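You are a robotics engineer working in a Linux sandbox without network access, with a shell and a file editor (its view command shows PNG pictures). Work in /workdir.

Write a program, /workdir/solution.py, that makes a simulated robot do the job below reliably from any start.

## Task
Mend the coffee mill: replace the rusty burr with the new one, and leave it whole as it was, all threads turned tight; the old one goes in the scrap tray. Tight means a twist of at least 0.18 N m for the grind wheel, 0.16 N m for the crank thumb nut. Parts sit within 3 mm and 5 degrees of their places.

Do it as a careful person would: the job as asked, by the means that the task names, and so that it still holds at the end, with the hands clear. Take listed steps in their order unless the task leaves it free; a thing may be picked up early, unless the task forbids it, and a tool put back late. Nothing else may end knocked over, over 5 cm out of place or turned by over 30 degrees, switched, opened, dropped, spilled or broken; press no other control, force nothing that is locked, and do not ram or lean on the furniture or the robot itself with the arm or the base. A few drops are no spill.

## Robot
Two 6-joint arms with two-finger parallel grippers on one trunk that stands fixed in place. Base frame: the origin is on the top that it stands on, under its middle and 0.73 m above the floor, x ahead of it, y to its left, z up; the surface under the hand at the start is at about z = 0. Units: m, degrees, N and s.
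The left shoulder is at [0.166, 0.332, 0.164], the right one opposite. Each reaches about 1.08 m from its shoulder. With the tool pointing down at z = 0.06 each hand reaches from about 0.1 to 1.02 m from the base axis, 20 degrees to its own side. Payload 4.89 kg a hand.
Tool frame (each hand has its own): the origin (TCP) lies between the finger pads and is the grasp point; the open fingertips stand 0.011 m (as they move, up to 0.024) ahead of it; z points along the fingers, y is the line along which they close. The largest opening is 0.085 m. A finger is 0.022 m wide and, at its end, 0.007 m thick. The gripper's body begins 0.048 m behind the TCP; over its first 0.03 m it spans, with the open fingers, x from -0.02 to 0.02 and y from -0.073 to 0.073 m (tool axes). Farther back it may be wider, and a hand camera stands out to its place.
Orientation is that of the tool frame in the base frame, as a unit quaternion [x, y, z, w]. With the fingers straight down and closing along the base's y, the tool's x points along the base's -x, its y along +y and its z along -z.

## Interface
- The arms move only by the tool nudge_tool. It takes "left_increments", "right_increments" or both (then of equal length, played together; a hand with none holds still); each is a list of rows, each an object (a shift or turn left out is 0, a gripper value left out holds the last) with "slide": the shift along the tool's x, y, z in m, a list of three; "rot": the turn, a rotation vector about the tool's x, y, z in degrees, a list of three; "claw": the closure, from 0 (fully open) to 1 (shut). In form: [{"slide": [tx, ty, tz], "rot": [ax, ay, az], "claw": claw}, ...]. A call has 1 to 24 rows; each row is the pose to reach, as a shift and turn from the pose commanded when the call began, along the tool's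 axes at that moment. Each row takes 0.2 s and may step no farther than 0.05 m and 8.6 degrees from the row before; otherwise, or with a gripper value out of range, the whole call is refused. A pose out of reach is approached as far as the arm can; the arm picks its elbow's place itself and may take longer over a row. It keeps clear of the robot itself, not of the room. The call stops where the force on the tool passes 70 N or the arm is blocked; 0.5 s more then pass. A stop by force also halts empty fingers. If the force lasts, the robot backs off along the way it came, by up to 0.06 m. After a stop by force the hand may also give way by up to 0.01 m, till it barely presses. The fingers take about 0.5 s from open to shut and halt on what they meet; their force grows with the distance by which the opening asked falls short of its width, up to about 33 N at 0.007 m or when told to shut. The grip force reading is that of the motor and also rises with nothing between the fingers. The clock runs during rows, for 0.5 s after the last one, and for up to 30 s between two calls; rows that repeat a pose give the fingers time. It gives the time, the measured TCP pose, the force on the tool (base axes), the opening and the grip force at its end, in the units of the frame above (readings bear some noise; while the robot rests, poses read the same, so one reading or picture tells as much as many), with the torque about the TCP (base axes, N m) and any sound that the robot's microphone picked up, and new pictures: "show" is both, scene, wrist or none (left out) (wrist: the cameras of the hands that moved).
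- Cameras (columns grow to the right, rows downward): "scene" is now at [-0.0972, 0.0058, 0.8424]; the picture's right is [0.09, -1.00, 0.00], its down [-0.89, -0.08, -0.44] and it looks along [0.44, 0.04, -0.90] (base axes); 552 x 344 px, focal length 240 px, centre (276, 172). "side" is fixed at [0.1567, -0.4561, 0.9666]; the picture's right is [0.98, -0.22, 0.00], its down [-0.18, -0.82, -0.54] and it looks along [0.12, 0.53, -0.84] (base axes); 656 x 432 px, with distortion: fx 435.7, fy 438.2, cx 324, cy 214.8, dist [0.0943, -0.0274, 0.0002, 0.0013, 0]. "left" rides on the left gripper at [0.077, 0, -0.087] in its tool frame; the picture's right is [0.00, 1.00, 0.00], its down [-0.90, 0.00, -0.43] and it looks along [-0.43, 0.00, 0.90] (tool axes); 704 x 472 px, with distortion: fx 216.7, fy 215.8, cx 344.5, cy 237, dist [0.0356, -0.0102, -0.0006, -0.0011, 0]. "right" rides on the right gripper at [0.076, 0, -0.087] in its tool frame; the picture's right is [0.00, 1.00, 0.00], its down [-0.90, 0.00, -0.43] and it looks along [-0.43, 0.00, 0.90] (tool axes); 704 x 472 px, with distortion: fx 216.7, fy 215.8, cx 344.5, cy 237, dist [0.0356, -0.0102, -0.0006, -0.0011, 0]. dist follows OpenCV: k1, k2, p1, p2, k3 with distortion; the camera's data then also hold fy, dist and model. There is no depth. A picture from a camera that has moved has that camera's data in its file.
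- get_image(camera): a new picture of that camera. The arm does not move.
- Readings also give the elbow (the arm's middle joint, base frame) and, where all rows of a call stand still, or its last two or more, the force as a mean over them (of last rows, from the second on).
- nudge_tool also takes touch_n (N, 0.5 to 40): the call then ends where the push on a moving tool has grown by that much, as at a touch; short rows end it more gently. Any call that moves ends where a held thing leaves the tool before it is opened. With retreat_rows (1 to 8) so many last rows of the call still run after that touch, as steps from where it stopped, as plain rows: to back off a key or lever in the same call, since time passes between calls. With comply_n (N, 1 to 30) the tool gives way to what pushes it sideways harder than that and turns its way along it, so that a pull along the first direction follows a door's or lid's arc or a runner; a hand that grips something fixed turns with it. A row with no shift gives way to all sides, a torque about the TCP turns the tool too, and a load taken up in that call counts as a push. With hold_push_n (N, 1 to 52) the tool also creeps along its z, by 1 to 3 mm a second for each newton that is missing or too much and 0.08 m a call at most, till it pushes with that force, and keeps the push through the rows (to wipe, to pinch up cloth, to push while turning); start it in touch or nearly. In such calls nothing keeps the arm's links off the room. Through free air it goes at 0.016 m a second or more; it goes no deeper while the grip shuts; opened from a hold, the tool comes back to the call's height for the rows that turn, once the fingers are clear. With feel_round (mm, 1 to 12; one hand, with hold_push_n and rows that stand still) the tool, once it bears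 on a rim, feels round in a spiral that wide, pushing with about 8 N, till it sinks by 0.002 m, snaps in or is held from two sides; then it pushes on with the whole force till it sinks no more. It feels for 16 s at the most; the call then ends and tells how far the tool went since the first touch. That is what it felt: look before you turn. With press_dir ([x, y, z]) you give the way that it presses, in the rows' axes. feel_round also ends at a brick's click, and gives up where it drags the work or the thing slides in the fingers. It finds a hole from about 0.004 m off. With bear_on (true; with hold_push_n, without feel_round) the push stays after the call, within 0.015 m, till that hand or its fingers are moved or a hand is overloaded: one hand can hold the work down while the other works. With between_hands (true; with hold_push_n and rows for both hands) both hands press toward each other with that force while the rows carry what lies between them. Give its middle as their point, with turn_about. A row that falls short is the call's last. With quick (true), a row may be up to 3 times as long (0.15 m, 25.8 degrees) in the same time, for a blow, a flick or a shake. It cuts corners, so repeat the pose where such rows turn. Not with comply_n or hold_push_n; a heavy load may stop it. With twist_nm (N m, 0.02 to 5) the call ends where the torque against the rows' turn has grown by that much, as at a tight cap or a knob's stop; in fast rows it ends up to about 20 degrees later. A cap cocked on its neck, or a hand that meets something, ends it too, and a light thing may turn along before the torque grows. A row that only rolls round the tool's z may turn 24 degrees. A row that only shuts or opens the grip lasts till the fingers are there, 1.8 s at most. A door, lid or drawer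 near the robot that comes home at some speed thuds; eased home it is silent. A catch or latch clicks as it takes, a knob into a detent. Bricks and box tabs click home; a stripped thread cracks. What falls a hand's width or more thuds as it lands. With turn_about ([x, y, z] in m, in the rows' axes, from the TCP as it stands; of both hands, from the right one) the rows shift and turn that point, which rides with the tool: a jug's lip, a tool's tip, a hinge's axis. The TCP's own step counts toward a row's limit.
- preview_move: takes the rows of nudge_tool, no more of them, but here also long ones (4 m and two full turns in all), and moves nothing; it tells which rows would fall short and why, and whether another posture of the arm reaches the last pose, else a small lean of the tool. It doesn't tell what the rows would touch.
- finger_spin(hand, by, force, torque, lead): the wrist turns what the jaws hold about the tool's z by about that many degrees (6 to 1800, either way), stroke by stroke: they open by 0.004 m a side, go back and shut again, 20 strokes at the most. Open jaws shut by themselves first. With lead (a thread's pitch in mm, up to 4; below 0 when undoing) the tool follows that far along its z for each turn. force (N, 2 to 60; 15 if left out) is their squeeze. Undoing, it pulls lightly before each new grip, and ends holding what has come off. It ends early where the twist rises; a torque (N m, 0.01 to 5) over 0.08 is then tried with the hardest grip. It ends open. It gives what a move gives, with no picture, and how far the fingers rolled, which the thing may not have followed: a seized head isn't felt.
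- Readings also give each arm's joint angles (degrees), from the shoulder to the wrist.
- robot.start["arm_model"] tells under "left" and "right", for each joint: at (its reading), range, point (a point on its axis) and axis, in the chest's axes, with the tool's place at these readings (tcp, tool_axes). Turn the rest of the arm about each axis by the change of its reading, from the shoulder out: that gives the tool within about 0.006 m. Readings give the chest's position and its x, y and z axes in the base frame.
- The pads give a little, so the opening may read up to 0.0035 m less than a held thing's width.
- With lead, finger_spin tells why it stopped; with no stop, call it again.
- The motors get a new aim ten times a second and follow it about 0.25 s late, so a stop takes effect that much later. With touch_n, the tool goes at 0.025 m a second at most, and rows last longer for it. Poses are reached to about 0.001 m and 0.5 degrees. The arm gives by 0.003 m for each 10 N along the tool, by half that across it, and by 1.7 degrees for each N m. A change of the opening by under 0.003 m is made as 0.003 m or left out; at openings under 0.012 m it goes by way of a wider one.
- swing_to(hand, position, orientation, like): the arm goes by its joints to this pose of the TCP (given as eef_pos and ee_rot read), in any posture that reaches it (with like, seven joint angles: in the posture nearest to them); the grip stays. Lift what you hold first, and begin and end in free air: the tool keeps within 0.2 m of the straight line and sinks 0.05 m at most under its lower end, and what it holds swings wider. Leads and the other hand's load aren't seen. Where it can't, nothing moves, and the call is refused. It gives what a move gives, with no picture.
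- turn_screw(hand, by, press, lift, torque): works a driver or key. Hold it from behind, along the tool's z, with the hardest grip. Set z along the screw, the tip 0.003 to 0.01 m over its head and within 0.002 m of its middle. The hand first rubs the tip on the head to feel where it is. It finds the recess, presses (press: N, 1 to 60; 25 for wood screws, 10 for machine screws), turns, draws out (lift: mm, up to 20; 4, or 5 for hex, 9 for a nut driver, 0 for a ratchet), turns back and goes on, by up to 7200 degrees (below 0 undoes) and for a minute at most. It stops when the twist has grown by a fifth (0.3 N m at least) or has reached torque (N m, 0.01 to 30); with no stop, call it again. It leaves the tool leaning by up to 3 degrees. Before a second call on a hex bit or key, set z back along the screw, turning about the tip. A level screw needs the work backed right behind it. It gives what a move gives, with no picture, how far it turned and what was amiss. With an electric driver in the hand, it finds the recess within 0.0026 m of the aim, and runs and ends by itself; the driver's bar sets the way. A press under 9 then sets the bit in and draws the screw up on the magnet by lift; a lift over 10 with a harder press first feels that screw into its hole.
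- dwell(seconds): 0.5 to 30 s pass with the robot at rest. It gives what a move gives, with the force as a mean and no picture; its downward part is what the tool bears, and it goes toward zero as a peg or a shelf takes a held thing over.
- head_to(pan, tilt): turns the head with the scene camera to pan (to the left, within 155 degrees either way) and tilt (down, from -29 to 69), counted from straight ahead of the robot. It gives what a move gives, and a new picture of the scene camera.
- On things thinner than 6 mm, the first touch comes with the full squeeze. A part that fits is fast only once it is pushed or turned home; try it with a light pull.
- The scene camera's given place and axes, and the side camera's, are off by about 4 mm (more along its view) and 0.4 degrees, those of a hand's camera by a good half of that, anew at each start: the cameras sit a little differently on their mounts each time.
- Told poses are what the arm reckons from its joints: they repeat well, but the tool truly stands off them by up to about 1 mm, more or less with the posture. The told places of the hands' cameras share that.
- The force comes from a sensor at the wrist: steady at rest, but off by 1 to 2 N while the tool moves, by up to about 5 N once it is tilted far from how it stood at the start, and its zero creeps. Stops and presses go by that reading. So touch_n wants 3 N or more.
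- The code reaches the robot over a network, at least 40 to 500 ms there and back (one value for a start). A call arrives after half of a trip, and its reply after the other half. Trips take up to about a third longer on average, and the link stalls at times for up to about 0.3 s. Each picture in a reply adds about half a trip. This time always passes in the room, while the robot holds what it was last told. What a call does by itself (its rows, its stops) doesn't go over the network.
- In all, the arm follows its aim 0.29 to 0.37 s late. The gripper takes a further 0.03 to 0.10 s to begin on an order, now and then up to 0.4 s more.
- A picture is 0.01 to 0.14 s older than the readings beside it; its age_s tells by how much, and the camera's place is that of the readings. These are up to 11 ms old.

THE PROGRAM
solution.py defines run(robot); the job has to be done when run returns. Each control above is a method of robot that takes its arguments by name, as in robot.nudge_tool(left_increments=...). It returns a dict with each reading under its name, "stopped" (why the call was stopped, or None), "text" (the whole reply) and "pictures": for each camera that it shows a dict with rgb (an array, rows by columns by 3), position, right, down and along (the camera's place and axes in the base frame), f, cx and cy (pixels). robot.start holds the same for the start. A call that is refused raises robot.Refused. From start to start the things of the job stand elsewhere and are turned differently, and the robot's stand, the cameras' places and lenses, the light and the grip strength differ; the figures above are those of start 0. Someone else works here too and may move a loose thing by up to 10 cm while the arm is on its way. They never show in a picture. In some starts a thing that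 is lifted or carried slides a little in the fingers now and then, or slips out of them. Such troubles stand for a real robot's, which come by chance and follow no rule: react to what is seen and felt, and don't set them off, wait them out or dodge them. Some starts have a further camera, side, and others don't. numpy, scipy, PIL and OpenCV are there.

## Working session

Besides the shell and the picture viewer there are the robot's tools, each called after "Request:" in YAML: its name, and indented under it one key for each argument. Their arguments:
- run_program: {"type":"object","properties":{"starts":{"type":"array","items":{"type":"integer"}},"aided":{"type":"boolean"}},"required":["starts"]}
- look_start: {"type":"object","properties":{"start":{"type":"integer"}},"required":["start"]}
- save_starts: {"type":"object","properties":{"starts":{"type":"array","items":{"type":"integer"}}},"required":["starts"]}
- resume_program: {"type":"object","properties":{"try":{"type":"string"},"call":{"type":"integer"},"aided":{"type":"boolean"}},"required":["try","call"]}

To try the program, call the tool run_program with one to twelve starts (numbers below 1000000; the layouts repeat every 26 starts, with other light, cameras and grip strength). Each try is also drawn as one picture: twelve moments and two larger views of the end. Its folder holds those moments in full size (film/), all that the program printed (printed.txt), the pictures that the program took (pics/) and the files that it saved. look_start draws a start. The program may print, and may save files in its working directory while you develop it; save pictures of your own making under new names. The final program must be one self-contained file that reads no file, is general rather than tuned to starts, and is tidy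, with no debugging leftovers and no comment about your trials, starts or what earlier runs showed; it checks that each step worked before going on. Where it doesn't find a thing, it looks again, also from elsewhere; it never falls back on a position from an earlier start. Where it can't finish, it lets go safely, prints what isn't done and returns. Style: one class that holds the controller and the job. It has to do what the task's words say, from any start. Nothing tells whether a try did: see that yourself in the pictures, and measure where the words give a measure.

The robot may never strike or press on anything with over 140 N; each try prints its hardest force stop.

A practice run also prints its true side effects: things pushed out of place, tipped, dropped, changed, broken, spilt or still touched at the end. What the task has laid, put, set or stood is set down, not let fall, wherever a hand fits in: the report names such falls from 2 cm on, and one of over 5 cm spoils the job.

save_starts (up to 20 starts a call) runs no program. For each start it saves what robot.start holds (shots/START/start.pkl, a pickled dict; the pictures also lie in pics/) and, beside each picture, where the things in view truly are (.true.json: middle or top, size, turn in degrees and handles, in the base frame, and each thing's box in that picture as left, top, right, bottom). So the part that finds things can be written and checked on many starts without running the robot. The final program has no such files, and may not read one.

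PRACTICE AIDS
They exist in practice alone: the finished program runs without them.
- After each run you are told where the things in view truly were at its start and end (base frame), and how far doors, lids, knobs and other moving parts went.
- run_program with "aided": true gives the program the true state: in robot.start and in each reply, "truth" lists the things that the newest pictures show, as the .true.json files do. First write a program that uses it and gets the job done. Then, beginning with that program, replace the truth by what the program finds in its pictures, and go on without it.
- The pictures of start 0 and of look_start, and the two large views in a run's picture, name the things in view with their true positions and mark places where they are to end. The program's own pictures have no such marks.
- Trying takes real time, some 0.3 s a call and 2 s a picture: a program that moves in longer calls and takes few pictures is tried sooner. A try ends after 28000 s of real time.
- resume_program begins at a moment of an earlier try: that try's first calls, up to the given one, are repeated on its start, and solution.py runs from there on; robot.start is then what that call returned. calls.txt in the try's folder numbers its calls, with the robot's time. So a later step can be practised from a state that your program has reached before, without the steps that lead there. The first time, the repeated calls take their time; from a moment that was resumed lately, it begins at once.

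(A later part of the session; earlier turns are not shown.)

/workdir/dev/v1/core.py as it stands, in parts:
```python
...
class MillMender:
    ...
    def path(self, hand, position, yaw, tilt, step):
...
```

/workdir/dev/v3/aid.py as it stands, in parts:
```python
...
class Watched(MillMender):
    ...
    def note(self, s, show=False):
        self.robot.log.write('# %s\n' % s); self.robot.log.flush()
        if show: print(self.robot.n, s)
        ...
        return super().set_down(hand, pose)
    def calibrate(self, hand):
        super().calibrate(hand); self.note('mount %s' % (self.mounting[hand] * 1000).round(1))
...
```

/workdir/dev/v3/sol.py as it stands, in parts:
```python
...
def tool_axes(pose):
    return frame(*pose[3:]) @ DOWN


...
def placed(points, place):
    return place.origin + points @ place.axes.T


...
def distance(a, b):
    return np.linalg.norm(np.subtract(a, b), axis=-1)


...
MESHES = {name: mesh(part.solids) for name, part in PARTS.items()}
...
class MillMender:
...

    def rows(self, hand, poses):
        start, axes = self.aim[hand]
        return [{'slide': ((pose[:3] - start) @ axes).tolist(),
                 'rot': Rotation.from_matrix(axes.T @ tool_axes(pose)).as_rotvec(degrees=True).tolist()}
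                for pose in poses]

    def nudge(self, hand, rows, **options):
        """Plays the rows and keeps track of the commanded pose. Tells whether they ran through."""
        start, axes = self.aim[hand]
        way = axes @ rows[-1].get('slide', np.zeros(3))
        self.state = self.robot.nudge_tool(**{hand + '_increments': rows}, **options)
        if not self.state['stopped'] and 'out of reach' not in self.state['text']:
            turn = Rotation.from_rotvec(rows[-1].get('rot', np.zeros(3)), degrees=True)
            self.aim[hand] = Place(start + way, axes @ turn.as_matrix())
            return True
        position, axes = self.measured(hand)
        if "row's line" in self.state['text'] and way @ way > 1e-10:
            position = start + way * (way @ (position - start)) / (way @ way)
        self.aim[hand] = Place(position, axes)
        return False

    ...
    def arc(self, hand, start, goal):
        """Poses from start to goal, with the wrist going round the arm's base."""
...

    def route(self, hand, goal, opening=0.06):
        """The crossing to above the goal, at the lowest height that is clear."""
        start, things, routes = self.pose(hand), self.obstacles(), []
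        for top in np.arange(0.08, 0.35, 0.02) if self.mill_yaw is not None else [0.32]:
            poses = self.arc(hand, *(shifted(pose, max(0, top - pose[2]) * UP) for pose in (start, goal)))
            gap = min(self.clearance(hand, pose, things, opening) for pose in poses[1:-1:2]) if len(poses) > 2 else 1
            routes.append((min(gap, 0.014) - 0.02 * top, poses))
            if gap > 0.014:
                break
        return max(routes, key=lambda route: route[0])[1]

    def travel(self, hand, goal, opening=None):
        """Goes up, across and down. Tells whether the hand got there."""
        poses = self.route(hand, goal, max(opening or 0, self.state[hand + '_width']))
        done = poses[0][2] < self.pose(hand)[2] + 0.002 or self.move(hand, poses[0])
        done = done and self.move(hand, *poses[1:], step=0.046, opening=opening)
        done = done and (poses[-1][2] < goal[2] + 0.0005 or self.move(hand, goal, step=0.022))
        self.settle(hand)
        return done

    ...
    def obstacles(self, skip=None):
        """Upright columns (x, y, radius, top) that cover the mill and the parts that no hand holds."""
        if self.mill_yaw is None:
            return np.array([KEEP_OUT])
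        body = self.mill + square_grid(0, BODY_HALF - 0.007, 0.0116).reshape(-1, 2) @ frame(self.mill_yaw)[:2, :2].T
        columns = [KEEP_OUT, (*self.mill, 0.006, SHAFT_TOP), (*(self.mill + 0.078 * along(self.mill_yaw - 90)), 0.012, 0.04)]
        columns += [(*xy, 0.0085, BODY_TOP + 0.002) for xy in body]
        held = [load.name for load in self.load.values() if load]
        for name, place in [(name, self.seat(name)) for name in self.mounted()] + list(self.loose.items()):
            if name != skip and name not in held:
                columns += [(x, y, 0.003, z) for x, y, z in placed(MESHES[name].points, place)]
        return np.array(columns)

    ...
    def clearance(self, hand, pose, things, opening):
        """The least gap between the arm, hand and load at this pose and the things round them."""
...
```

```bash
cd /workdir; grep preview runs/025_start130/calls.log | cut -c1-420 | head -30
```

```text
63 preview ['free_spot', 'lay_aside'] right hand would fall short: row 8 (row 8: joint 6 at its end (1 is at the shoulder); short by 0.005 m and 184.0 degrees; another posture of the arm reaches the last pose)
64 preview ['free_spot', 'lay_aside'] right hand would fall short: row 8 (row 8: joint 6 at its end (1 is at the shoulder); short by 0.005 m and 184.0 degrees; another posture of the arm reaches the last pose)
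65 preview ['free_spot', 'lay_aside'] right hand would fall short: row 8 (row 8: joint 6 at its end (1 is at the shoulder); short by 0.006 m and 185.0 degrees; another posture of the arm reaches the last pose)
66 preview ['free_spot', 'lay_aside'] right hand would fall short: row 8 (row 8: joint 6 at its end (1 is at the shoulder); short by 0.005 m and 184.0 degrees; another posture of the arm reaches the last pose)
67 preview ['free_spot', 'lay_aside'] right hand would fall short: row 8 (row 8: joint 6 at its end (1 is at the shoulder); short by 0.006 m and 185.0 degrees; another posture of the arm reaches the last pose)
68 preview ['free_spot', 'lay_aside'] right hand would fall short: row 8 (row 8: joint 6 at its end (1 is at the shoulder); short by 0.006 m and 185.0 degrees; another posture of the arm reaches the last pose)
69 preview ['free_spot', 'lay_aside'] right hand would fall short: row 8 (row 8: joint 6 at its end (1 is at the shoulder); short by 0.005 m and 184.0 degrees; another posture of the arm reaches the last pose)
70 preview ['free_spot', 'lay_aside'] right hand would fall short: row 8 (row 8: joint 6 at its end (1 is at the shoulder); short by 0.006 m and 185.0 degrees; another posture of the arm reaches the last pose)
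71 preview ['free_spot', 'lay_aside'] right hand would fall short: row 8 (row 8: joint 6 at its end (1 is at the shoulder); short by 0.006 m and 185.0 degrees; another posture of the arm reaches the last pose)
72 preview ['free_spot', 'lay_aside'] right hand would fall short: row 8 (row 8: joint 6 at its end (1 is at the shoulder); short by 0.005 m and 184.0 degrees; another posture of the arm reaches the last pose)
73 preview ['free_spot', 'lay_aside'] right hand would fall short: row 8 (row 8: joint 6 at its end (1 is at the shoulder); short by 0.005 m and 184.0 degrees; another posture of the arm reaches the last pose)
74 preview ['free_spot', 'lay_aside'] right hand would fall short: row 8 (row 8: joint 6 at its end (1 is at the shoulder); short by 0.006 m and 185.0 degrees; another posture of the arm reaches the last pose)
75 preview ['free_spot', 'lay_aside'] right hand would fall short: row 8 (row 8: joint 6 at its end (1 is at the shoulder); short by 0.006 m and 185.0 degrees; another posture of the arm reaches the last pose)
76 preview ['free_spot', 'lay_aside'] right hand would fall short: row 8 (row 8: joint 6 at its end (1 is at the shoulder); short by 0.006 m and 185.0 degrees; another posture of the arm reaches the last pose)
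77 preview ['free_spot', 'lay_aside'] right hand would fall short: row 8 (row 8: joint 6 at its end (1 is at the shoulder); short by 0.006 m and 185.0 degrees; another posture of the arm reaches the last pose)
78 preview ['free_spot', 'lay_aside'] right hand would fall short: row 8 (row 8: joint 6 at its end (1 is at the shoulder); short by 0.005 m and 184.0 degrees; another posture of the arm reaches the last pose)
79 preview ['free_spot', 'lay_aside'] right hand would fall short: row 8 (row 8: joint 6 at its end (1 is at the shoulder); short by 0.006 m and 184.0 degrees; another posture of the arm reaches the last pose)
80 preview ['free_spot', 'lay_aside'] right hand would fall short: row 8 (row 8: joint 6 at its end (1 is at the shoulder); short by 0.006 m and 185.0 degrees; another posture of the arm reaches the last pose)
81 preview ['free_spot', 'lay_aside'] right hand would fall short: row 8 (row 8: joint 6 at its end (1 is at the shoulder); short by 0.006 m and 185.0 degrees; another posture of the arm reaches the last pose)
82 preview ['free_spot', 'lay_aside'] right hand would fall short: row 8 (row 8: joint 6 at its end (1 is at the shoulder); short by 0.005 m and 184.0 degrees; another posture of the arm reaches the last pose)
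83 preview ['free_spot', 'lay_aside'] right hand would fall short: row 8 (row 8: joint 6 at its end (1 is at the shoulder); short by 0.005 m and 184.0 degrees; another posture of the arm reaches the last pose)
84 preview ['free_spot', 'lay_aside'] right hand would fall short: row 8 (row 8: joint 6 at its end (1 is at the shoulder); short by 0.005 m and 184.0 degrees; another posture of the arm reaches the last pose)
85 preview ['free_spot', 'lay_aside'] right hand would fall short: row 8 (row 8: joint 6 at its end (1 is at the shoulder); short by 0.006 m and 184.0 degrees; another posture of the arm reaches the last pose)
86 preview ['free_spot', 'lay_aside'] right hand would fall short: row 8 (row 8: joint 6 at its end (1 is at the shoulder); short by 0.005 m and 184.0 degrees; another posture of the arm reaches the last pose)
```

```bash
cd /workdir; python - <<'EOF'
s=open('dev/v3/sol.py').read()
old=s[s.index("    def rows(self, hand, poses):"):s.index("    def nudge(self")]
new='''    def rows(self, hand, poses):
        """The poses as shifts and turns from the commanded one; the turns go on past half a turn."""
        start, axes = self.aim[hand]
        rows, last = [], np.zeros(3)
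        for pose in poses:
            turn = Rotation.from_matrix(axes.T @ tool_axes(pose)).as_rotvec(degrees=True)
            last = turn * (1 - 360 / np.linalg.norm(turn)) if distance(turn, last) > 180 else turn
            rows.append({'slide': ((pose[:3] - start) @ axes).tolist(), 'rot': last.tolist()})
        return rows

'''
s=s.replace(old,new)
open('dev/v3/sol.py','w').write(s)
EOF
cat dev/v3/sol.py dev/v3/aid.py > solution.py
```

```text
(no output)
```

Request:
run_program:
  starts: [130,131]
  aided: true

```text
start 130: the program ran to its end; ended at 1290 s after 662 calls; force stops 0; side effects: none; picture: runs/026_start130/film.png
truly, at the start (base frame, m): coffee mill body middle [0.273, 0.167, 0.102], turned -110.0 degrees; new burr middle [0.251, -0.239, 0.02], turned -114.0 degrees; mill hopper middle [0.273, 0.167, 0.133], turned -110.0 degrees; lock collar middle [0.273, 0.167, 0.176], turned -110.0 degrees; mill crank middle [0.256, 0.121, 0.203], turned -110.0 degrees; grind wheel middle [0.273, 0.167, 0.168], turned -110.0 degrees; crank thumb nut middle [0.273, 0.167, 0.201], turned -110.0 degrees; rusty burr middle [0.273, 0.167, 0.119], turned -110.0 degrees; cmill scrap top [0.236, 0.407, 0.004], turned -73.0 degrees; coffee mill leaflet middle [0.656, 0.07, 0.133], turned -92.0 degrees
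truly, at the end (base frame, m): coffee mill body middle [0.309, 0.22, 0.102], turned -103.0 degrees; new burr middle [0.31, 0.22, 0.119], turned 98.0 degrees; mill hopper middle [0.309, 0.22, 0.133], turned -104.0 degrees; lock collar middle [0.31, 0.22, 0.176], turned -12.0 degrees; mill crank middle [0.296, 0.172, 0.203], turned -106.0 degrees; grind wheel middle [0.309, 0.22, 0.167], turned 34.0 degrees; crank thumb nut middle [0.309, 0.22, 0.201], turned 13.0 degrees; rusty burr middle [0.246, 0.405, 0.02], turned -65.0 degrees; cmill scrap top [0.236, 0.407, 0.004], turned -73.0 degrees; coffee mill drawer middle [0.289, 0.224, 0.028], slid to 0.0 (shut 0.0, open 0.06); coffee mill leaflet middle [0.656, 0.07, 0.133], turned -92.0 degrees; scrap tray middle [0.236, 0.407, 0.015], turned -73.0 degrees
truly, parts that move: coffee mill drawer slides from 0 (shut) to 60 (open) mm: 0 at the start, 0 to 0 on the way, 0 at the end
234 MOVED coffee mill body [0.274, 0.166, 0.102] -110.0 -> [0.278, 0.178, 0.109] -110.0 tilt 6
253 slide_on False calls 19 bottom 0.0699
254 MOVED coffee mill body [0.278, 0.178, 0.109] -110.0 -> [0.284, 0.192, 0.102] -104.0 tilt 0
286 MOVED coffee mill body [0.284, 0.192, 0.102] -104.0 -> [0.294, 0.207, 0.102] -103.0 tilt 0
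304 slide_on False calls 18 bottom 0.1001
337 MOVED coffee mill body [0.293, 0.207, 0.102] -103.0 -> [0.307, 0.216, 0.102] -102.0 tilt 0
355 slide_on False calls 18 bottom 0.1008
529 slide_on False calls 18 bottom 0.0279
The mill is mended and the rusty burr is in the scrap tray.

start 131: the program ran to its end; ended at 923 s after 508 calls; force stops 0; side effects: none; picture: runs/026_start131/film.png
truly, at the start (base frame, m): coffee mill body middle [0.283, 0.18, 0.102], turned -112.0 degrees; new burr middle [0.213, -0.283, 0.02], turned -93.0 degrees; mill hopper middle [0.283, 0.18, 0.133], turned -112.0 degrees; lock collar middle [0.283, 0.18, 0.176], turned -112.0 degrees; mill crank middle [0.264, 0.134, 0.203], turned -112.0 degrees; grind wheel middle [0.283, 0.18, 0.168], turned -112.0 degrees; crank thumb nut middle [0.283, 0.18, 0.201], turned -112.0 degrees; rusty burr middle [0.283, 0.18, 0.119], turned -112.0 degrees; cmill scrap top [0.233, 0.384, 0.004], turned -101.0 degrees; coffee mill drawer middle [0.263, 0.188, 0.028], slid to 0.0 (shut 0.0, open 0.06); coffee mill leaflet middle [0.632, 0.172, 0.133], turned -95.0 degrees
truly, at the end (base frame, m): coffee mill body middle [0.303, 0.2, 0.102], turned -116.0 degrees; new burr middle [0.303, 0.201, 0.119], turned 152.0 degrees; mill hopper middle [0.303, 0.201, 0.133], turned -117.0 degrees; lock collar middle [0.303, 0.2, 0.176], turned -27.0 degrees; mill crank middle [0.28, 0.157, 0.203], turned -118.0 degrees; grind wheel middle [0.303, 0.2, 0.167], turned 123.0 degrees; crank thumb nut middle [0.303, 0.2, 0.201], turned 18.0 degrees; rusty burr middle [0.242, 0.381, 0.02], turned -84.0 degrees; cmill scrap top [0.233, 0.384, 0.004], turned -101.0 degrees; coffee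 mill drawer middle [0.285, 0.21, 0.028], slid to 0.0 (shut 0.0, open 0.06); coffee mill leaflet middle [0.632, 0.172, 0.133], turned -95.0 degrees; scrap tray middle [0.233, 0.384, 0.015], turned -101.0 degrees
truly, parts that move: coffee mill drawer slides from 0 (shut) to 60 (open) mm: 0 at the start, 0 to 0 on the way, 0 at the end
232 MOVED coffee mill body [0.285, 0.179, 0.102] -112.0 -> [0.29, 0.19, 0.109] -112.0 tilt 6
251 slide_on False calls 19 bottom 0.0070
252 MOVED coffee mill body [0.29, 0.19, 0.109] -112.0 -> [0.299, 0.205, 0.102] -115.0 tilt 0
The mill is mended and the rusty burr is in the scrap tray.
```

```bash
cd /workdir; grep -v "unscrew" runs/026_start131/calls.log | cut -c1-220 | awk '$1>=213 && $1<=256 || $1=="#"' | sed -n 25,110p
```

```text
#  rusty burr gripped inhand [-7.1  0.2 27.6] (was [-7.1  0.2 27.6]) tilt 1 dyaw 0
#  rusty burr gripped inhand [-7.1  0.2 27.6] (was [-7.1  0.2 27.6]) tilt 1 dyaw 0
# set_down rusty burr [250 379  67 -12   0  30] tilt 0
# inspect rusty burr [0.242 0.381] 0.004 share 0.77/0 c0.80 c1.00 c1.00 -> [0.241 0.382]
# found rusty burr at [0.241 0.382] err [-0.8  1. ] yaw 0.0 floor 0.004/0.004 tilt 0/0 calls 10
# mill err [ 0.6 -1.4] yaw 0.2 top None / None
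215 t400 new burr travel<look_down<inspect r [0.2719 -0.2359 0.102] F[1.1 -0.1 0] M[0.01 0.17 -0.02] w60.4 j 13 -26 -28 
218 t402 new burr travel<inspect<find r [0.2134 -0.1678 0.2025] F[0.7 -0.7 -0.4] M[0.12 0.1 -0.02] w60.4 j 32 -31 -9 
221 t404 new burr travel<inspect<find r [0.3178 -0.2888 0.1026] F[0.6 -0.2 -0.1] M[0.03 0.09 -0.01] w60.4 j -1 -25 -41 
# inspect new burr [ 0.214 -0.287] 0.004 share 0.79/0 c0.68 c0.93 c0.88 -> [ 0.214 -0.283]
# found new burr at [ 0.214 -0.283] err [ 1.3 -0.2] yaw 0.0 floor 0.004/0.004 tilt 0/0 calls 9
224 t407 new burr travel<take<pick_up r [0.2295 -0.27 0.0805] F[1 -1 -0.4] M[0.11 0.17 -0.1] w35.2 j 19 -10 -20 
225 t408 new burr travel<take<pick_up r [0.2296 -0.27 0.0661] F[1.4 -0.8 -0.8] M[0.04 0.23 -0.1] w35.2 j 19 -8 -20 
226 t409 new burr take<pick_up<install r [0.2217 -0.2769 0.0469] F[1.1 -0.5 -0.4] M[0.04 0.17 -0.06] w35.2 j 18 -7 -21 
227 t410 new burr jaws<take<pick_up r [0.2218 -0.277 0.0469] F[1.6 -0.8 -0.4] M[0.06 0.21 -0.06] w21.6 j 18 -7 -21 
#  new burr gripped inhand [-4.3 -0.1 28.5] (was [-4.3 -0.1 28.5]) tilt 0 dyaw 0
229 t412 new burr pick_up<install r [0.2214 -0.2768 0.0762] F[0.8 -1 -2.5] M[0.06 0.19 -0.09] w21.6 j 18 -11 -21 
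230 t413 new burr travel<fit<install r [0.2211 -0.2769 0.0804] F[0.6 -0.5 -2.9] M[0 0.16 -0.05] w21.6 j 18 -12 -21 
231 t416 new burr travel<fit<install r [0.291 0.1714 0.2505] F[-1.5 -1.8 -1.4] M[-0.03 0.08 0] w21.6 j 45 14 92 
# MOVED coffee mill body [0.285, 0.179, 0.102] -112.0 -> [0.29, 0.19, 0.109] -112.0 tilt 6
#  new burr hover inhand [-4.2  0.9 29.3] (was [-4.3 -0.1 28.5]) tilt 1 dyaw -0
233 t420 new burr lower<slide_on<fit r [0.2912 0.1706 0.2414] F[-1.7 -3.1 0.6] M[0.04 -0.01 -0.05] w21.6 j 45 14 92 stopped in row 13 (right hand): the force on the tool changed by as much as was asked; the commanded pos
234 t421 new burr wiggle<slide_on<fit r [0.2918 0.1713 0.2415] F[-2.2 -3.5 2.4] M[0.1 0.05 -0.02] w21.6 j 45 14 92 
235 t426 new burr wiggle<slide_on<fit r [0.2917 0.1711 0.241] F[-1.7 -2.9 3.2] M[0 0.08 0.03] w21.6 j 45 14 92 
236 t428 new burr lower<slide_on<fit r [0.2915 0.1708 0.2406] F[-1.4 -2 -2.2] M[0 0.15 0.02] w20.8 j 45 14 92 stopped in row 5 (right hand): the force on the tool changed by as much as was asked; the commanded pose now l
237 t428 new burr wiggle<slide_on<fit r [0.2913 0.1714 0.2398] F[-2.4 -2.4 -0.2] M[0.02 0.04 -0.02] w20.8 j 45 15 92 
238 t434 new burr wiggle<slide_on<fit r [0.2922 0.1718 0.2382] F[-0.3 -1 -1.3] M[0.08 -0.01 -0.08] w20.8 j 45 15 92 
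239 t436 new burr lower<slide_on<fit r [0.2919 0.1715 0.2332] F[-0.7 -0.5 -0.8] M[0.01 -0.09 -0.06] w20.8 j 45 15 92 stopped in row 10 (right hand): the force on the tool changed by as much as was asked; the commanded po
240 t437 new burr wiggle<slide_on<fit r [0.2915 0.1714 0.2326] F[-1.4 -1.5 2.2] M[0.03 0.01 -0.01] w20.8 j 45 15 92 
241 t443 new burr wiggle<slide_on<fit r [0.2916 0.172 0.2308] F[0.1 -0.6 -1.1] M[0.03 0.06 -0.02] w20.8 j 45 15 92 
242 t444 new burr lower<slide_on<fit r [0.2915 0.1722 0.2285] F[0 -0.9 -1] M[0.09 0.02 -0.03] w20.8 j 45 15 92 
243 t447 new burr lower<slide_on<fit r [0.2913 0.1716 0.204] F[-0.4 -0.4 -1.1] M[0.03 -0.04 -0.06] w20.8 j 45 16 92 stopped in row 13 (right hand): the force on the tool changed by as much as was asked; the commanded pos
244 t448 new burr wiggle<slide_on<fit r [0.2914 0.1715 0.2031] F[-0.9 -2.2 0] M[0.12 -0.05 -0.09] w20.8 j 45 16 92 
245 t454 new burr wiggle<slide_on<fit r [0.2916 0.1712 0.2016] F[0.1 -0.8 -1.7] M[0.12 0.06 -0.03] w20.8 j 45 16 92 
246 t458 new burr lower<slide_on<fit r [0.2918 0.1718 0.1562] F[-0.2 -1.1 0.4] M[0.11 0.04 -0.06] w20.8 j 45 20 92 stopped in row 20 (right hand): the force on the tool changed by as much as was asked; the commanded pose
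247 t459 new burr wiggle<slide_on<fit r [0.2919 0.1711 0.1562] F[-0.1 0.9 2.8] M[0.06 0.06 -0.01] w20.8 j 45 19 92 
248 t465 new burr wiggle<slide_on<fit r [0.2916 0.1716 0.1543] F[0.5 -1 0.1] M[0.02 0.01 -0.06] w20.8 j 45 20 92 
249 t466 new burr lower<slide_on<fit r [0.2916 0.1716 0.1538] F[0.2 -0.4 -0.6] M[0.01 0.05 -0.01] w20.8 j 45 20 92 stopped in row 2 (right hand): the force on the tool changed by as much as was asked; the commanded pose 
250 t467 new burr wiggle<slide_on<fit r [0.2915 0.1716 0.1538] F[0 -0.4 0.2] M[0.02 0.03 -0.03] w20.8 j 45 20 92 
251 t472 new burr wiggle<slide_on<fit r [0.2921 0.171 0.1526] F[0.3 -1.7 0.3] M[0.11 -0.02 -0.08] w20.8 j 45 20 92 
# slide_on False calls 19 bottom 0.0070
# MOVED coffee mill body [0.29, 0.19, 0.109] -112.0 -> [0.299, 0.205, 0.102] -115.0 tilt 0
#  new burr gripped inhand [-4.1  0.3 28.4] (was [-4.1  0.3 28.4]) tilt 1 dyaw 0
253 t477 new burr lower<lift_off<fit r [0.2913 0.1713 0.2347] F[0.2 -0.7 -1.3] M[0.06 0.06 -0.05] w20.8 j 45 15 92 
254 t479 new burr lower<lift_off<fit r [0.291 0.1715 0.2545] F[0.1 -0.6 -1.9] M[0.08 0.08 -0.04] w20.8 j 45 14 92 
# set_down new burr [165 -43  63  55   0  30] tilt 0
256 t481 new burr travel<set_down<lay_aside r [0.2909 0.1716 0.2808] F[-0.1 -0.6 -1.3] M[0.06 0.01 -0.05] w20.8 j 45 13 92 
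# mill err [ 1.3 -1.6] yaw 0.2 top None / None
# inspect new burr [ 0.16 -0.05] 0.000 share 0.70/0 c1.00 c0.98 c1.00 -> [ 0.16  -0.051]
# found new burr at [ 0.16  -0.051] err [1. 0.] yaw 0.0 floor 0.000/0.000 tilt 0/0 calls 9
#  new burr gripped inhand [-5.4 -0.2 27.7] (was [-5.4 -0.2 27.7]) tilt 0 dyaw 0
#  new burr hover inhand [-4.8  0.8 28.3] (was [-5.4 -0.2 27.7]) tilt 0 dyaw -0
# slide_on True calls 5 bottom 0.0000
# mill err [ 0.9 -2. ] yaw 0.2 top new burr / new burr
# inspect hopper [ 0.52 -0.19] 0.000 share 0.86/0 c0.52 c0.48 c0.51 -> [ 0.522 -0.19 ]
# found hopper at [ 0.522 -0.19 ] err [ 1.2 -1.3] yaw -0.0 floor 0.000/0.000 tilt 0/0 calls 11
# cpu 2.3 (['reaches', 'easiest', 'pick_up', 'install'], 'hopper')
#  hopper gripped inhand [ 1.4  0.5 41.1] (was [ 1.4  0.5 41.1]) tilt 0 dyaw 0
#  hopper hover inhand [ 1.4  0.4 41.2] (was [ 1.4  0.5 41.1]) tilt 0 dyaw -0
# slide_on True calls 7 bottom 0.0004
# mill err [ 1.8 -1.5] yaw 0.0 top hopper / hopper
# inspect wheel [ 0.25 -0.07] 0.000 share 0.82/0 c1.00 c1.00 c1.00 -> [ 0.25  -0.069]
# found wheel at [ 0.25  -0.069] err [ 1.1 -0.4] yaw 0.0 floor 0.000/0.000 tilt 0/0 calls 9
#  wheel gripped inhand [ 0.7 -0.4 20.6] (was [ 0.7 -0.4 20.6]) tilt 0 dyaw 0
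#  wheel hover inhand [ 1.9 -0.5 21. ] (was [ 0.7 -0.4 20.6]) tilt 1 dyaw 0
# slide_on True calls 4 bottom 0.0010
# screw_on True Mz 0.34 bottom -0.0009
# mill err [ 1.1 -1.2] yaw 0.5 top wheel / wheel
# inspect collar [0.22 0.01] 0.000 share 0.79/0 c1.00 c0.97 c0.91 -> [0.221 0.009]
# found collar at [0.221 0.009] err [-0.3 -1.5] yaw 0.4 floor 0.000/0.000 tilt 0/0 calls 9
#  collar gripped inhand [ 1.2  0.9 21. ] (was [ 1.2  0.9 21. ]) tilt 0 dyaw 0
#  collar hover inhand [ 0.9  0.2 21. ] (was [ 1.2  0.9 21. ]) tilt 0 dyaw -0
# slide_on True calls 5 bottom -0.0003
# mill err [ 1.5 -1. ] yaw -0.2 top collar / collar
# inspect crank [ 0.39 -0.13] 0.000 share 0.65/0 c0.59 c0.50 c0.55 -> [ 0.391 -0.13 ]
# found crank at [ 0.391 -0.13 ] err [-0.8 -1.7] yaw 0.1 floor 0.000/0.000 tilt 0/0 calls 9
# cpu 5.9 (['reaches', 'easiest', 'pick_up', 'install'], 'crank')
#  crank gripped inhand [-0.6 -0.1  3.9] (was [-0.6 -0.1  3.9]) tilt 0 dyaw 0
#  crank hover inhand [-0.8  0.4  4.2] (was [-0.6 -0.1  3.9]) tilt 0 dyaw 0
# slide_on True calls 3 bottom 0.0005
# mill err [ 1.4 -1.4] yaw -0.2 top crank / crank
# inspect thumb nut [ 0.32 -0.02] 0.000 share 0.84/0 c0.70 c1.00 c0.54 -> [ 0.321 -0.02 ]
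# found thumb nut at [ 0.321 -0.02 ] err [ 0.4 -0.5] yaw 0.0 floor 0.000/0.000 tilt 0/0 calls 13
#  thumb nut gripped inhand [ 0.1 -0.1 17.3] (was [ 0.1 -0.1 17.3]) tilt 1 dyaw 0
#  thumb nut hover inhand [ 0.7 -0.3 18. ] (was [ 0.1 -0.1 17.3]) tilt 1 dyaw 1
# slide_on True calls 1 bottom 0.0001
```

View /workdir/runs/026_start130/film.png

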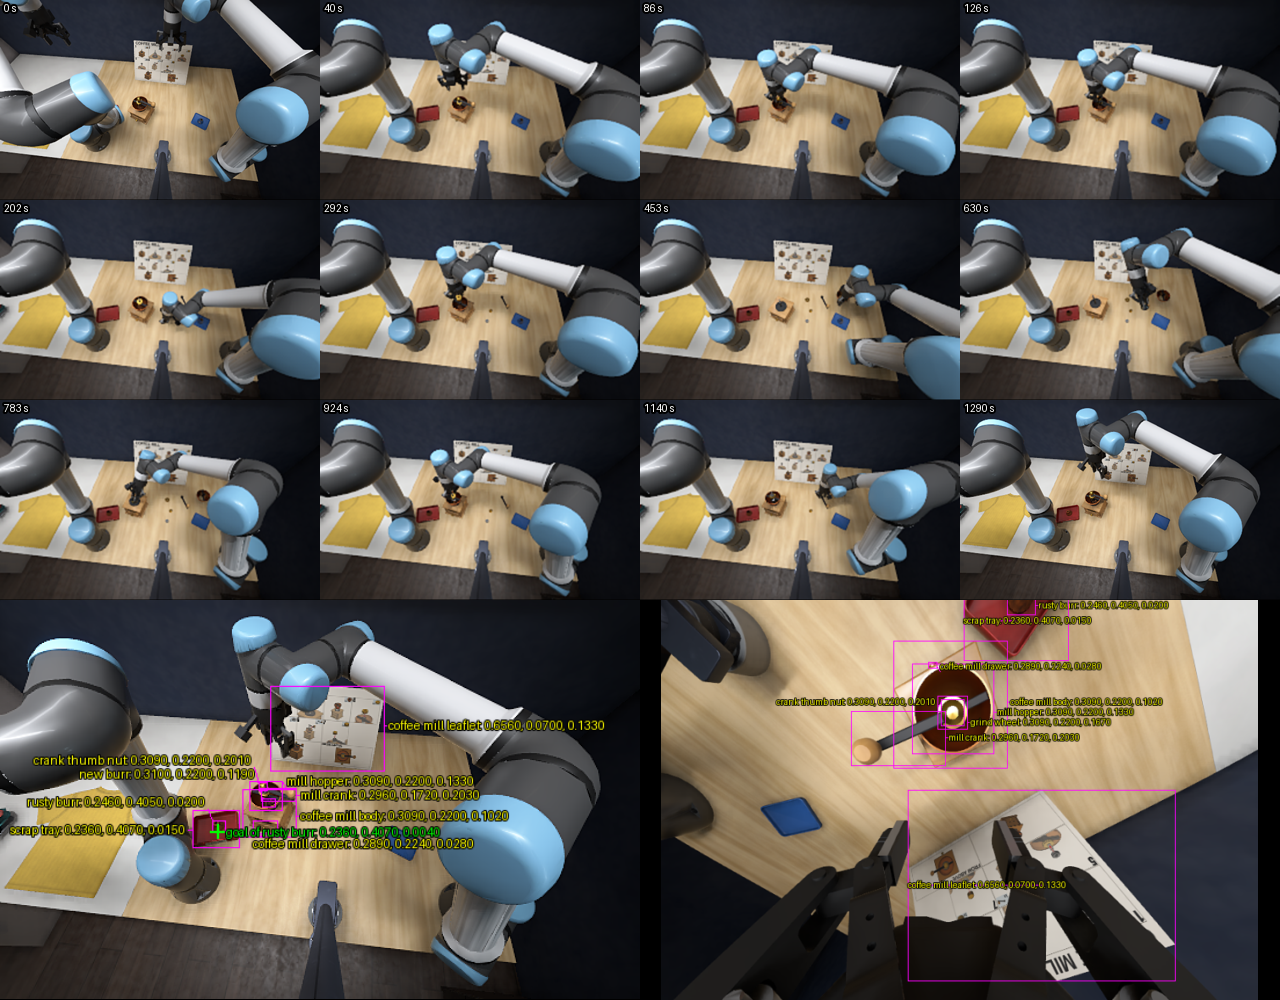

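```bash
cd /workdir; grep -v "unscrew" runs/026_start130/calls.log | cut -c1-190 | awk '$1>=500 && $1<=533 || ($1=="#" && f) {print; f=1} $1!="#" && $1>533 {f=0}'; grep "^# cpu\|^# mount\|preview" runs/026_start13*/calls.log | cut -c1-250
```

```text
500 t984 collar travel<inspect<find r [0.3247 0.0345 0.0941] F[-0.9 0.6 -0.2] M[-0.13 -0.11 0] w59.7 j 45 14 -23 
# inspect collar [ 0.23 -0.01] 0.000 share 0.76/0 c1.00 c0.85 c1.00 -> [ 0.23 -0.01]
# found collar at [ 0.23 -0.01] err [0.1 0.4] yaw -0.3 floor 0.000/0.000 tilt 0/0 calls 10
503 t987 collar travel<take<pick_up r [0.2298 -0.0097 0.0799] F[-0.4 0.7 0] M[-0.12 -0.02 0] w38.7 j 50 5 -18 
504 t988 collar travel<take<pick_up r [0.2301 -0.0097 0.048] F[-0.3 0.3 0.1] M[-0.07 -0.04 0.01] w38.7 j 50 9 -18 
505 t991 collar take<pick_up<install r [0.2301 -0.0097 0.0263] F[-0.4 0.6 0.5] M[-0.11 -0.04 0] w38.7 j 50 12 -18 
506 t992 collar jaws<take<pick_up r [0.23 -0.0097 0.0264] F[-0.3 0.5 1.1] M[-0.1 -0.03 0.01] w24.0 j 50 12 -18 
#  collar gripped inhand [ 0.3 -0.1 21.4] (was [ 0.3 -0.1 21.4]) tilt 0 dyaw 0
508 t994 collar pick_up<install r [0.2299 -0.0099 0.0559] F[-0.4 0.3 -0.5] M[-0.06 -0.04 0] w24.0 j 50 8 -18 
509 t995 collar travel<fit<install r [0.23 -0.0096 0.0802] F[-0.7 0.1 -1] M[-0.04 -0.07 -0.01] w24.0 j 50 5 -18 
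510 t997 collar travel<fit<install r [0.3085 0.2149 0.2349] F[-0.3 0.2 -0.6] M[-0.04 -0.04 0] w24.0 j 57 25 -39 
#  collar hover inhand [ 0.9  0.5 21.9] (was [ 0.3 -0.1 21.4]) tilt 1 dyaw -1
512 t1000 collar lower<slide_on<fit r [0.3084 0.2141 0.2307] F[-0.5 0.3 0.6] M[-0.05 -0.07 0.01] w24.0 j 57 25 -39 stopped in row 9 (right hand): the force on the tool changed by as much as 
513 t1001 collar wiggle<slide_on<fit r [0.3084 0.2141 0.2306] F[-0.8 -0.2 2.8] M[-0.04 -0.09 0.01] w24.0 j 57 25 -39 
514 t1007 collar wiggle<slide_on<fit r [0.3093 0.2141 0.2308] F[1.2 0.5 4.7] M[-0.1 -0.1 -0.01] w24.0 j 57 25 -39 
515 t1009 collar lower<slide_on<fit r [0.3091 0.214 0.2303] F[-0.5 1.2 -0.1] M[-0.18 -0.06 0] w24.0 j 57 25 -39 stopped in row 5 (right hand): the force on the tool changed by as much as was
516 t1010 collar wiggle<slide_on<fit r [0.3085 0.2138 0.2302] F[-0.5 0.7 2.1] M[-0.12 -0.13 0] w24.0 j 57 25 -39 
517 t1016 collar wiggle<slide_on<fit r [0.3098 0.214 0.2302] F[-0.1 -2 5.2] M[-0.1 -0.12 0] w24.0 j 57 26 -39 
518 t1018 collar lower<slide_on<fit r [0.309 0.2131 0.2274] F[-0.9 0.1 0.6] M[-0.03 -0.11 0.01] w23.7 j 57 25 -39 stopped in row 7 (right hand): the force on the tool changed by as much as w
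519 t1019 collar wiggle<slide_on<fit r [0.3089 0.2142 0.2275] F[-0.7 -0.4 1.9] M[0.04 -0.07 -0.01] w23.7 j 57 26 -39 
520 t1024 collar wiggle<slide_on<fit r [0.3091 0.2142 0.2274] F[0.8 -0.9 3.3] M[-0.04 -0.13 0] w23.7 j 57 26 -39 
521 t1026 collar lower<slide_on<fit r [0.3091 0.214 0.2269] F[-0.6 0.2 0.3] M[-0.05 -0.13 0] w23.7 j 57 26 -39 stopped in row 5 (right hand): the force on the tool changed by as much as was 
522 t1027 collar wiggle<slide_on<fit r [0.3091 0.214 0.2269] F[-0.8 -0.1 2.3] M[-0.02 -0.11 0.01] w23.7 j 57 26 -39 
523 t1033 collar wiggle<slide_on<fit r [0.3094 0.2149 0.2267] F[2.2 0 3.2] M[-0.11 0 -0.01] w23.7 j 57 26 -39 
524 t1034 collar lower<slide_on<fit r [0.3094 0.215 0.2265] F[0.3 1.1 0.7] M[-0.13 -0.01 0] w23.7 j 57 26 -39 stopped in row 4 (right hand): the force on the tool changed by as much as was a
525 t1036 collar wiggle<slide_on<fit r [0.3086 0.2149 0.2267] F[0.9 0.3 2.5] M[-0.07 -0.03 -0.01] w23.7 j 57 26 -39 
526 t1041 collar wiggle<slide_on<fit r [0.3098 0.2144 0.2263] F[2.6 0.2 4.7] M[0.04 -0.2 -0.02] w23.7 j 57 26 -39 
527 t1043 collar lower<slide_on<fit r [0.3097 0.2144 0.2259] F[-0.6 0 0.2] M[0 -0.14 0] w23.7 j 57 26 -39 stopped in row 5 (right hand): the force on the tool changed by as much as was asked
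528 t1044 collar wiggle<slide_on<fit r [0.3089 0.2145 0.2262] F[0.7 -0.5 2.1] M[0.07 0 -0.01] w23.7 j 57 26 -39 
529 t1050 collar wiggle<slide_on<fit r [0.31 0.2144 0.226] F[2.8 -0.8 5.4] M[0.01 -0.16 -0.03] w23.7 j 57 26 -39 
# slide_on False calls 18 bottom 0.0279
#  collar gripped inhand [ 0.5  0.1 20. ] (was [ 0.5  0.1 20. ]) tilt 33 dyaw 0
531 t1052 collar lower<lift_off<fit r [0.3083 0.2143 0.2386] F[-1.1 0.4 -0.5] M[-0.07 -0.14 -0.01] w23.7 j 57 25 -39 
# set_down collar [270  40  46  50   0   0] tilt 0
533 t1054 collar travel<set_down<lay_aside r [0.3085 0.2141 0.2605] F[-1 0.7 0] M[-0.11 -0.14 -0.01] w23.7 j 57 25 -39 
runs/026_start130/calls.log:# mount [ 2.5  2.3 -2.8  3.5 -2.3 -3.7]
runs/026_start130/calls.log:# mount [ 0.1 -2.7 -1.6  0.5 -2.6  0.6]
runs/026_start130/calls.log:# cpu 2.0 (['reaches', 'easiest', 'pick_up', 'install'], 'hopper')
runs/026_start130/calls.log:# cpu 5.3 (['reaches', 'easiest', 'pick_up', 'install'], 'crank')
runs/026_start131/calls.log:# mount [-1.7 -2.1  3.4  2.4  5.7  1.8]
runs/026_start131/calls.log:# mount [ 1.2  1.3 -1.5 -2.3  1.8 -1. ]
runs/026_start131/calls.log:# cpu 2.3 (['reaches', 'easiest', 'pick_up', 'install'], 'hopper')
runs/026_start131/calls.log:# cpu 5.9 (['reaches', 'easiest', 'pick_up', 'install'], 'crank')
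```

```bash
cd /workdir; python - <<'EOF'
s=open('dev/v3/sol.py').read()
old=s[s.index("    def route(self, hand, goal"):s.index("    def travel(self")]
new='''    def route(self, hand, goal, opening=0.06):
        """The crossing to above the goal, at the lowest height that is clear, else at the one that is most nearly so."""
        start, things, routes = self.pose(hand), self.obstacles(), []
        crossing = self.arc(hand, start, goal)
        for top in np.arange(0.08, 0.35, 0.02) if self.mill_yaw is not None else [0.32]:
            poses = crossing.copy()
            poses[:, 2] = np.linspace(max(start[2], top), max(goal[2], top), len(poses))
            lack = sum(np.clip(0.014 - self.clearance(hand, pose, things, opening), 0, 0.05) for pose in poses)
            routes.append((lack + 0.02 * top, poses))
            if not lack:
                break
        return min(routes, key=lambda route: route[0])[1]

'''
s=s.replace(old,new)
# fewer columns for parts
old="""                columns += [(x, y, 0.003, z) for x, y, z in placed(MESHES[name].points, place)]
"""
new="""                columns += [(x, y, 0.003, z) for x, y, z in placed(MESHES[name].points, place)]
"""
open('dev/v3/sol.py','w').write(s)
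a=open('dev/v3/aid.py').read()
a=a.replace("""    def calibrate(self, hand):""","""    def travel(self, hand, goal, opening=None):
        width = max(opening or 0, self.state[hand + '_width']); poses = self.route(hand, goal, width); things = self.obstacles()
        g = [self.clearance(hand, p, things, width) for p in poses]
        if min(g) < 0.005: self.note('route z %.3f %.3f gaps %s' % (poses[0][2], poses[-1][2], (np.array(g) * 1000).round().astype(int)))
        return super().travel(hand, goal, opening)
    def calibrate(self, hand):""")
open('dev/v3/aid.py','w').write(a)
EOF
python - <<'EOF'
import sys; sys.path.insert(0,'/workdir/dev/v3')
from sol import *
for n,m in MESHES.items(): print(n,len(m.points),m.ends.shape)
EOF
cat dev/v3/sol.py dev/v3/aid.py > solution.py
```

```text
thumb nut 80 (2, 396, 3)
crank 267 (2, 1332, 3)
collar 65 (2, 324, 3)
wheel 65 (2, 324, 3)
hopper 130 (2, 648, 3)
new burr 94 (2, 468, 3)
rusty burr 94 (2, 468, 3)
```

Request:
run_program:
  starts: [130,132]
  aided: true

```text
start 130: the program ran to its end; ended at 943 s after 478 calls; force stops 0; side effects: none; picture: runs/027_start130/film.png
truly, at the start (base frame, m): coffee mill body middle [0.273, 0.167, 0.102], turned -110.0 degrees; new burr middle [0.251, -0.239, 0.02], turned -114.0 degrees; mill hopper middle [0.273, 0.167, 0.133], turned -110.0 degrees; lock collar middle [0.273, 0.167, 0.176], turned -110.0 degrees; mill crank middle [0.256, 0.121, 0.203], turned -110.0 degrees; grind wheel middle [0.273, 0.167, 0.168], turned -110.0 degrees; crank thumb nut middle [0.273, 0.167, 0.201], turned -110.0 degrees; rusty burr middle [0.273, 0.167, 0.119], turned -110.0 degrees; cmill scrap top [0.236, 0.407, 0.004], turned -73.0 degrees; coffee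 mill leaflet middle [0.656, 0.07, 0.133], turned -92.0 degrees
truly, at the end (base frame, m): coffee mill body middle [0.274, 0.164, 0.102], turned -111.0 degrees; new burr middle [0.274, 0.164, 0.119], turned 152.0 degrees; mill hopper middle [0.275, 0.164, 0.133], turned -112.0 degrees; lock collar middle [0.275, 0.164, 0.176], turned -113.0 degrees; mill crank middle [0.255, 0.119, 0.203], turned -114.0 degrees; grind wheel middle [0.274, 0.164, 0.167], turned 138.0 degrees; crank thumb nut middle [0.274, 0.164, 0.201], turned 16.0 degrees; rusty burr middle [0.246, 0.403, 0.02], turned -66.0 degrees; cmill scrap top [0.236, 0.407, 0.004], turned -73.0 degrees; coffee mill drawer middle [0.255, 0.172, 0.028], slid to 0.0 (shut 0.0, open 0.06); coffee mill leaflet middle [0.656, 0.07, 0.133], turned -92.0 degrees; scrap tray middle [0.236, 0.407, 0.015], turned -73.0 degrees
truly, parts that move: coffee mill drawer slides from 0 (shut) to 60 (open) mm: 0 at the start, 0 to 0 on the way, 0 at the end
The mill is mended and the rusty burr is in the scrap tray.

start 132: the program ran to its end; ended at 891 s after 465 calls; force stops 0; side effects: none; picture: runs/027_start132/film.png
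truly, at the start (base frame, m): coffee mill body middle [0.18, -0.05, 0.102], turned -80.0 degrees; new burr middle [0.207, -0.473, 0.02], turned -59.0 degrees; mill hopper middle [0.18, -0.05, 0.133], turned -80.0 degrees; lock collar middle [0.18, -0.05, 0.176], turned -80.0 degrees; mill crank middle [0.189, -0.099, 0.203], turned -80.0 degrees; grind wheel middle [0.18, -0.05, 0.168], turned -80.0 degrees; crank thumb nut middle [0.18, -0.05, 0.201], turned -80.0 degrees; rusty burr middle [0.18, -0.05, 0.119], turned -80.0 degrees; cmill scrap top [0.278, 0.256, 0.004], turned -79.0 degrees; coffee mill leaflet middle [0.643, 0.026, 0.133], turned -95.0 degrees
truly, at the end (base frame, m): coffee mill body middle [0.179, -0.044, 0.102], turned -81.0 degrees; new burr middle [0.178, -0.044, 0.119], turned 33.0 degrees; mill hopper middle [0.178, -0.044, 0.133], turned -81.0 degrees; lock collar middle [0.179, -0.044, 0.176], turned 97.0 degrees; mill crank middle [0.184, -0.093, 0.203], turned -84.0 degrees; grind wheel middle [0.179, -0.044, 0.167], turned -153.0 degrees; crank thumb nut middle [0.179, -0.044, 0.201], turned 56.0 degrees; rusty burr middle [0.287, 0.251, 0.02], turned 173.0 degrees; cmill scrap top [0.278, 0.256, 0.004], turned -79.0 degrees; coffee mill drawer middle [0.158, -0.048, 0.028], slid to 0.0 (shut 0.0, open 0.06); scrap tray middle [0.278, 0.256, 0.015], turned -79.0 degrees
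truly, parts that move: coffee mill drawer slides from 0 (shut) to 60 (open) mm: 0 at the start, 0 to 0 on the way, 0 at the end
The mill is mended and the rusty burr is in the scrap tray.
```

```bash
cd /workdir; grep -h -B0 -A1 "^# route" runs/027_start13*/calls.log | cut -c1-200 | head -70; grep -c preview runs/027_start13*/calls.log
```

```text
runs/027_start130/calls.log:0
runs/027_start132/calls.log:0
```

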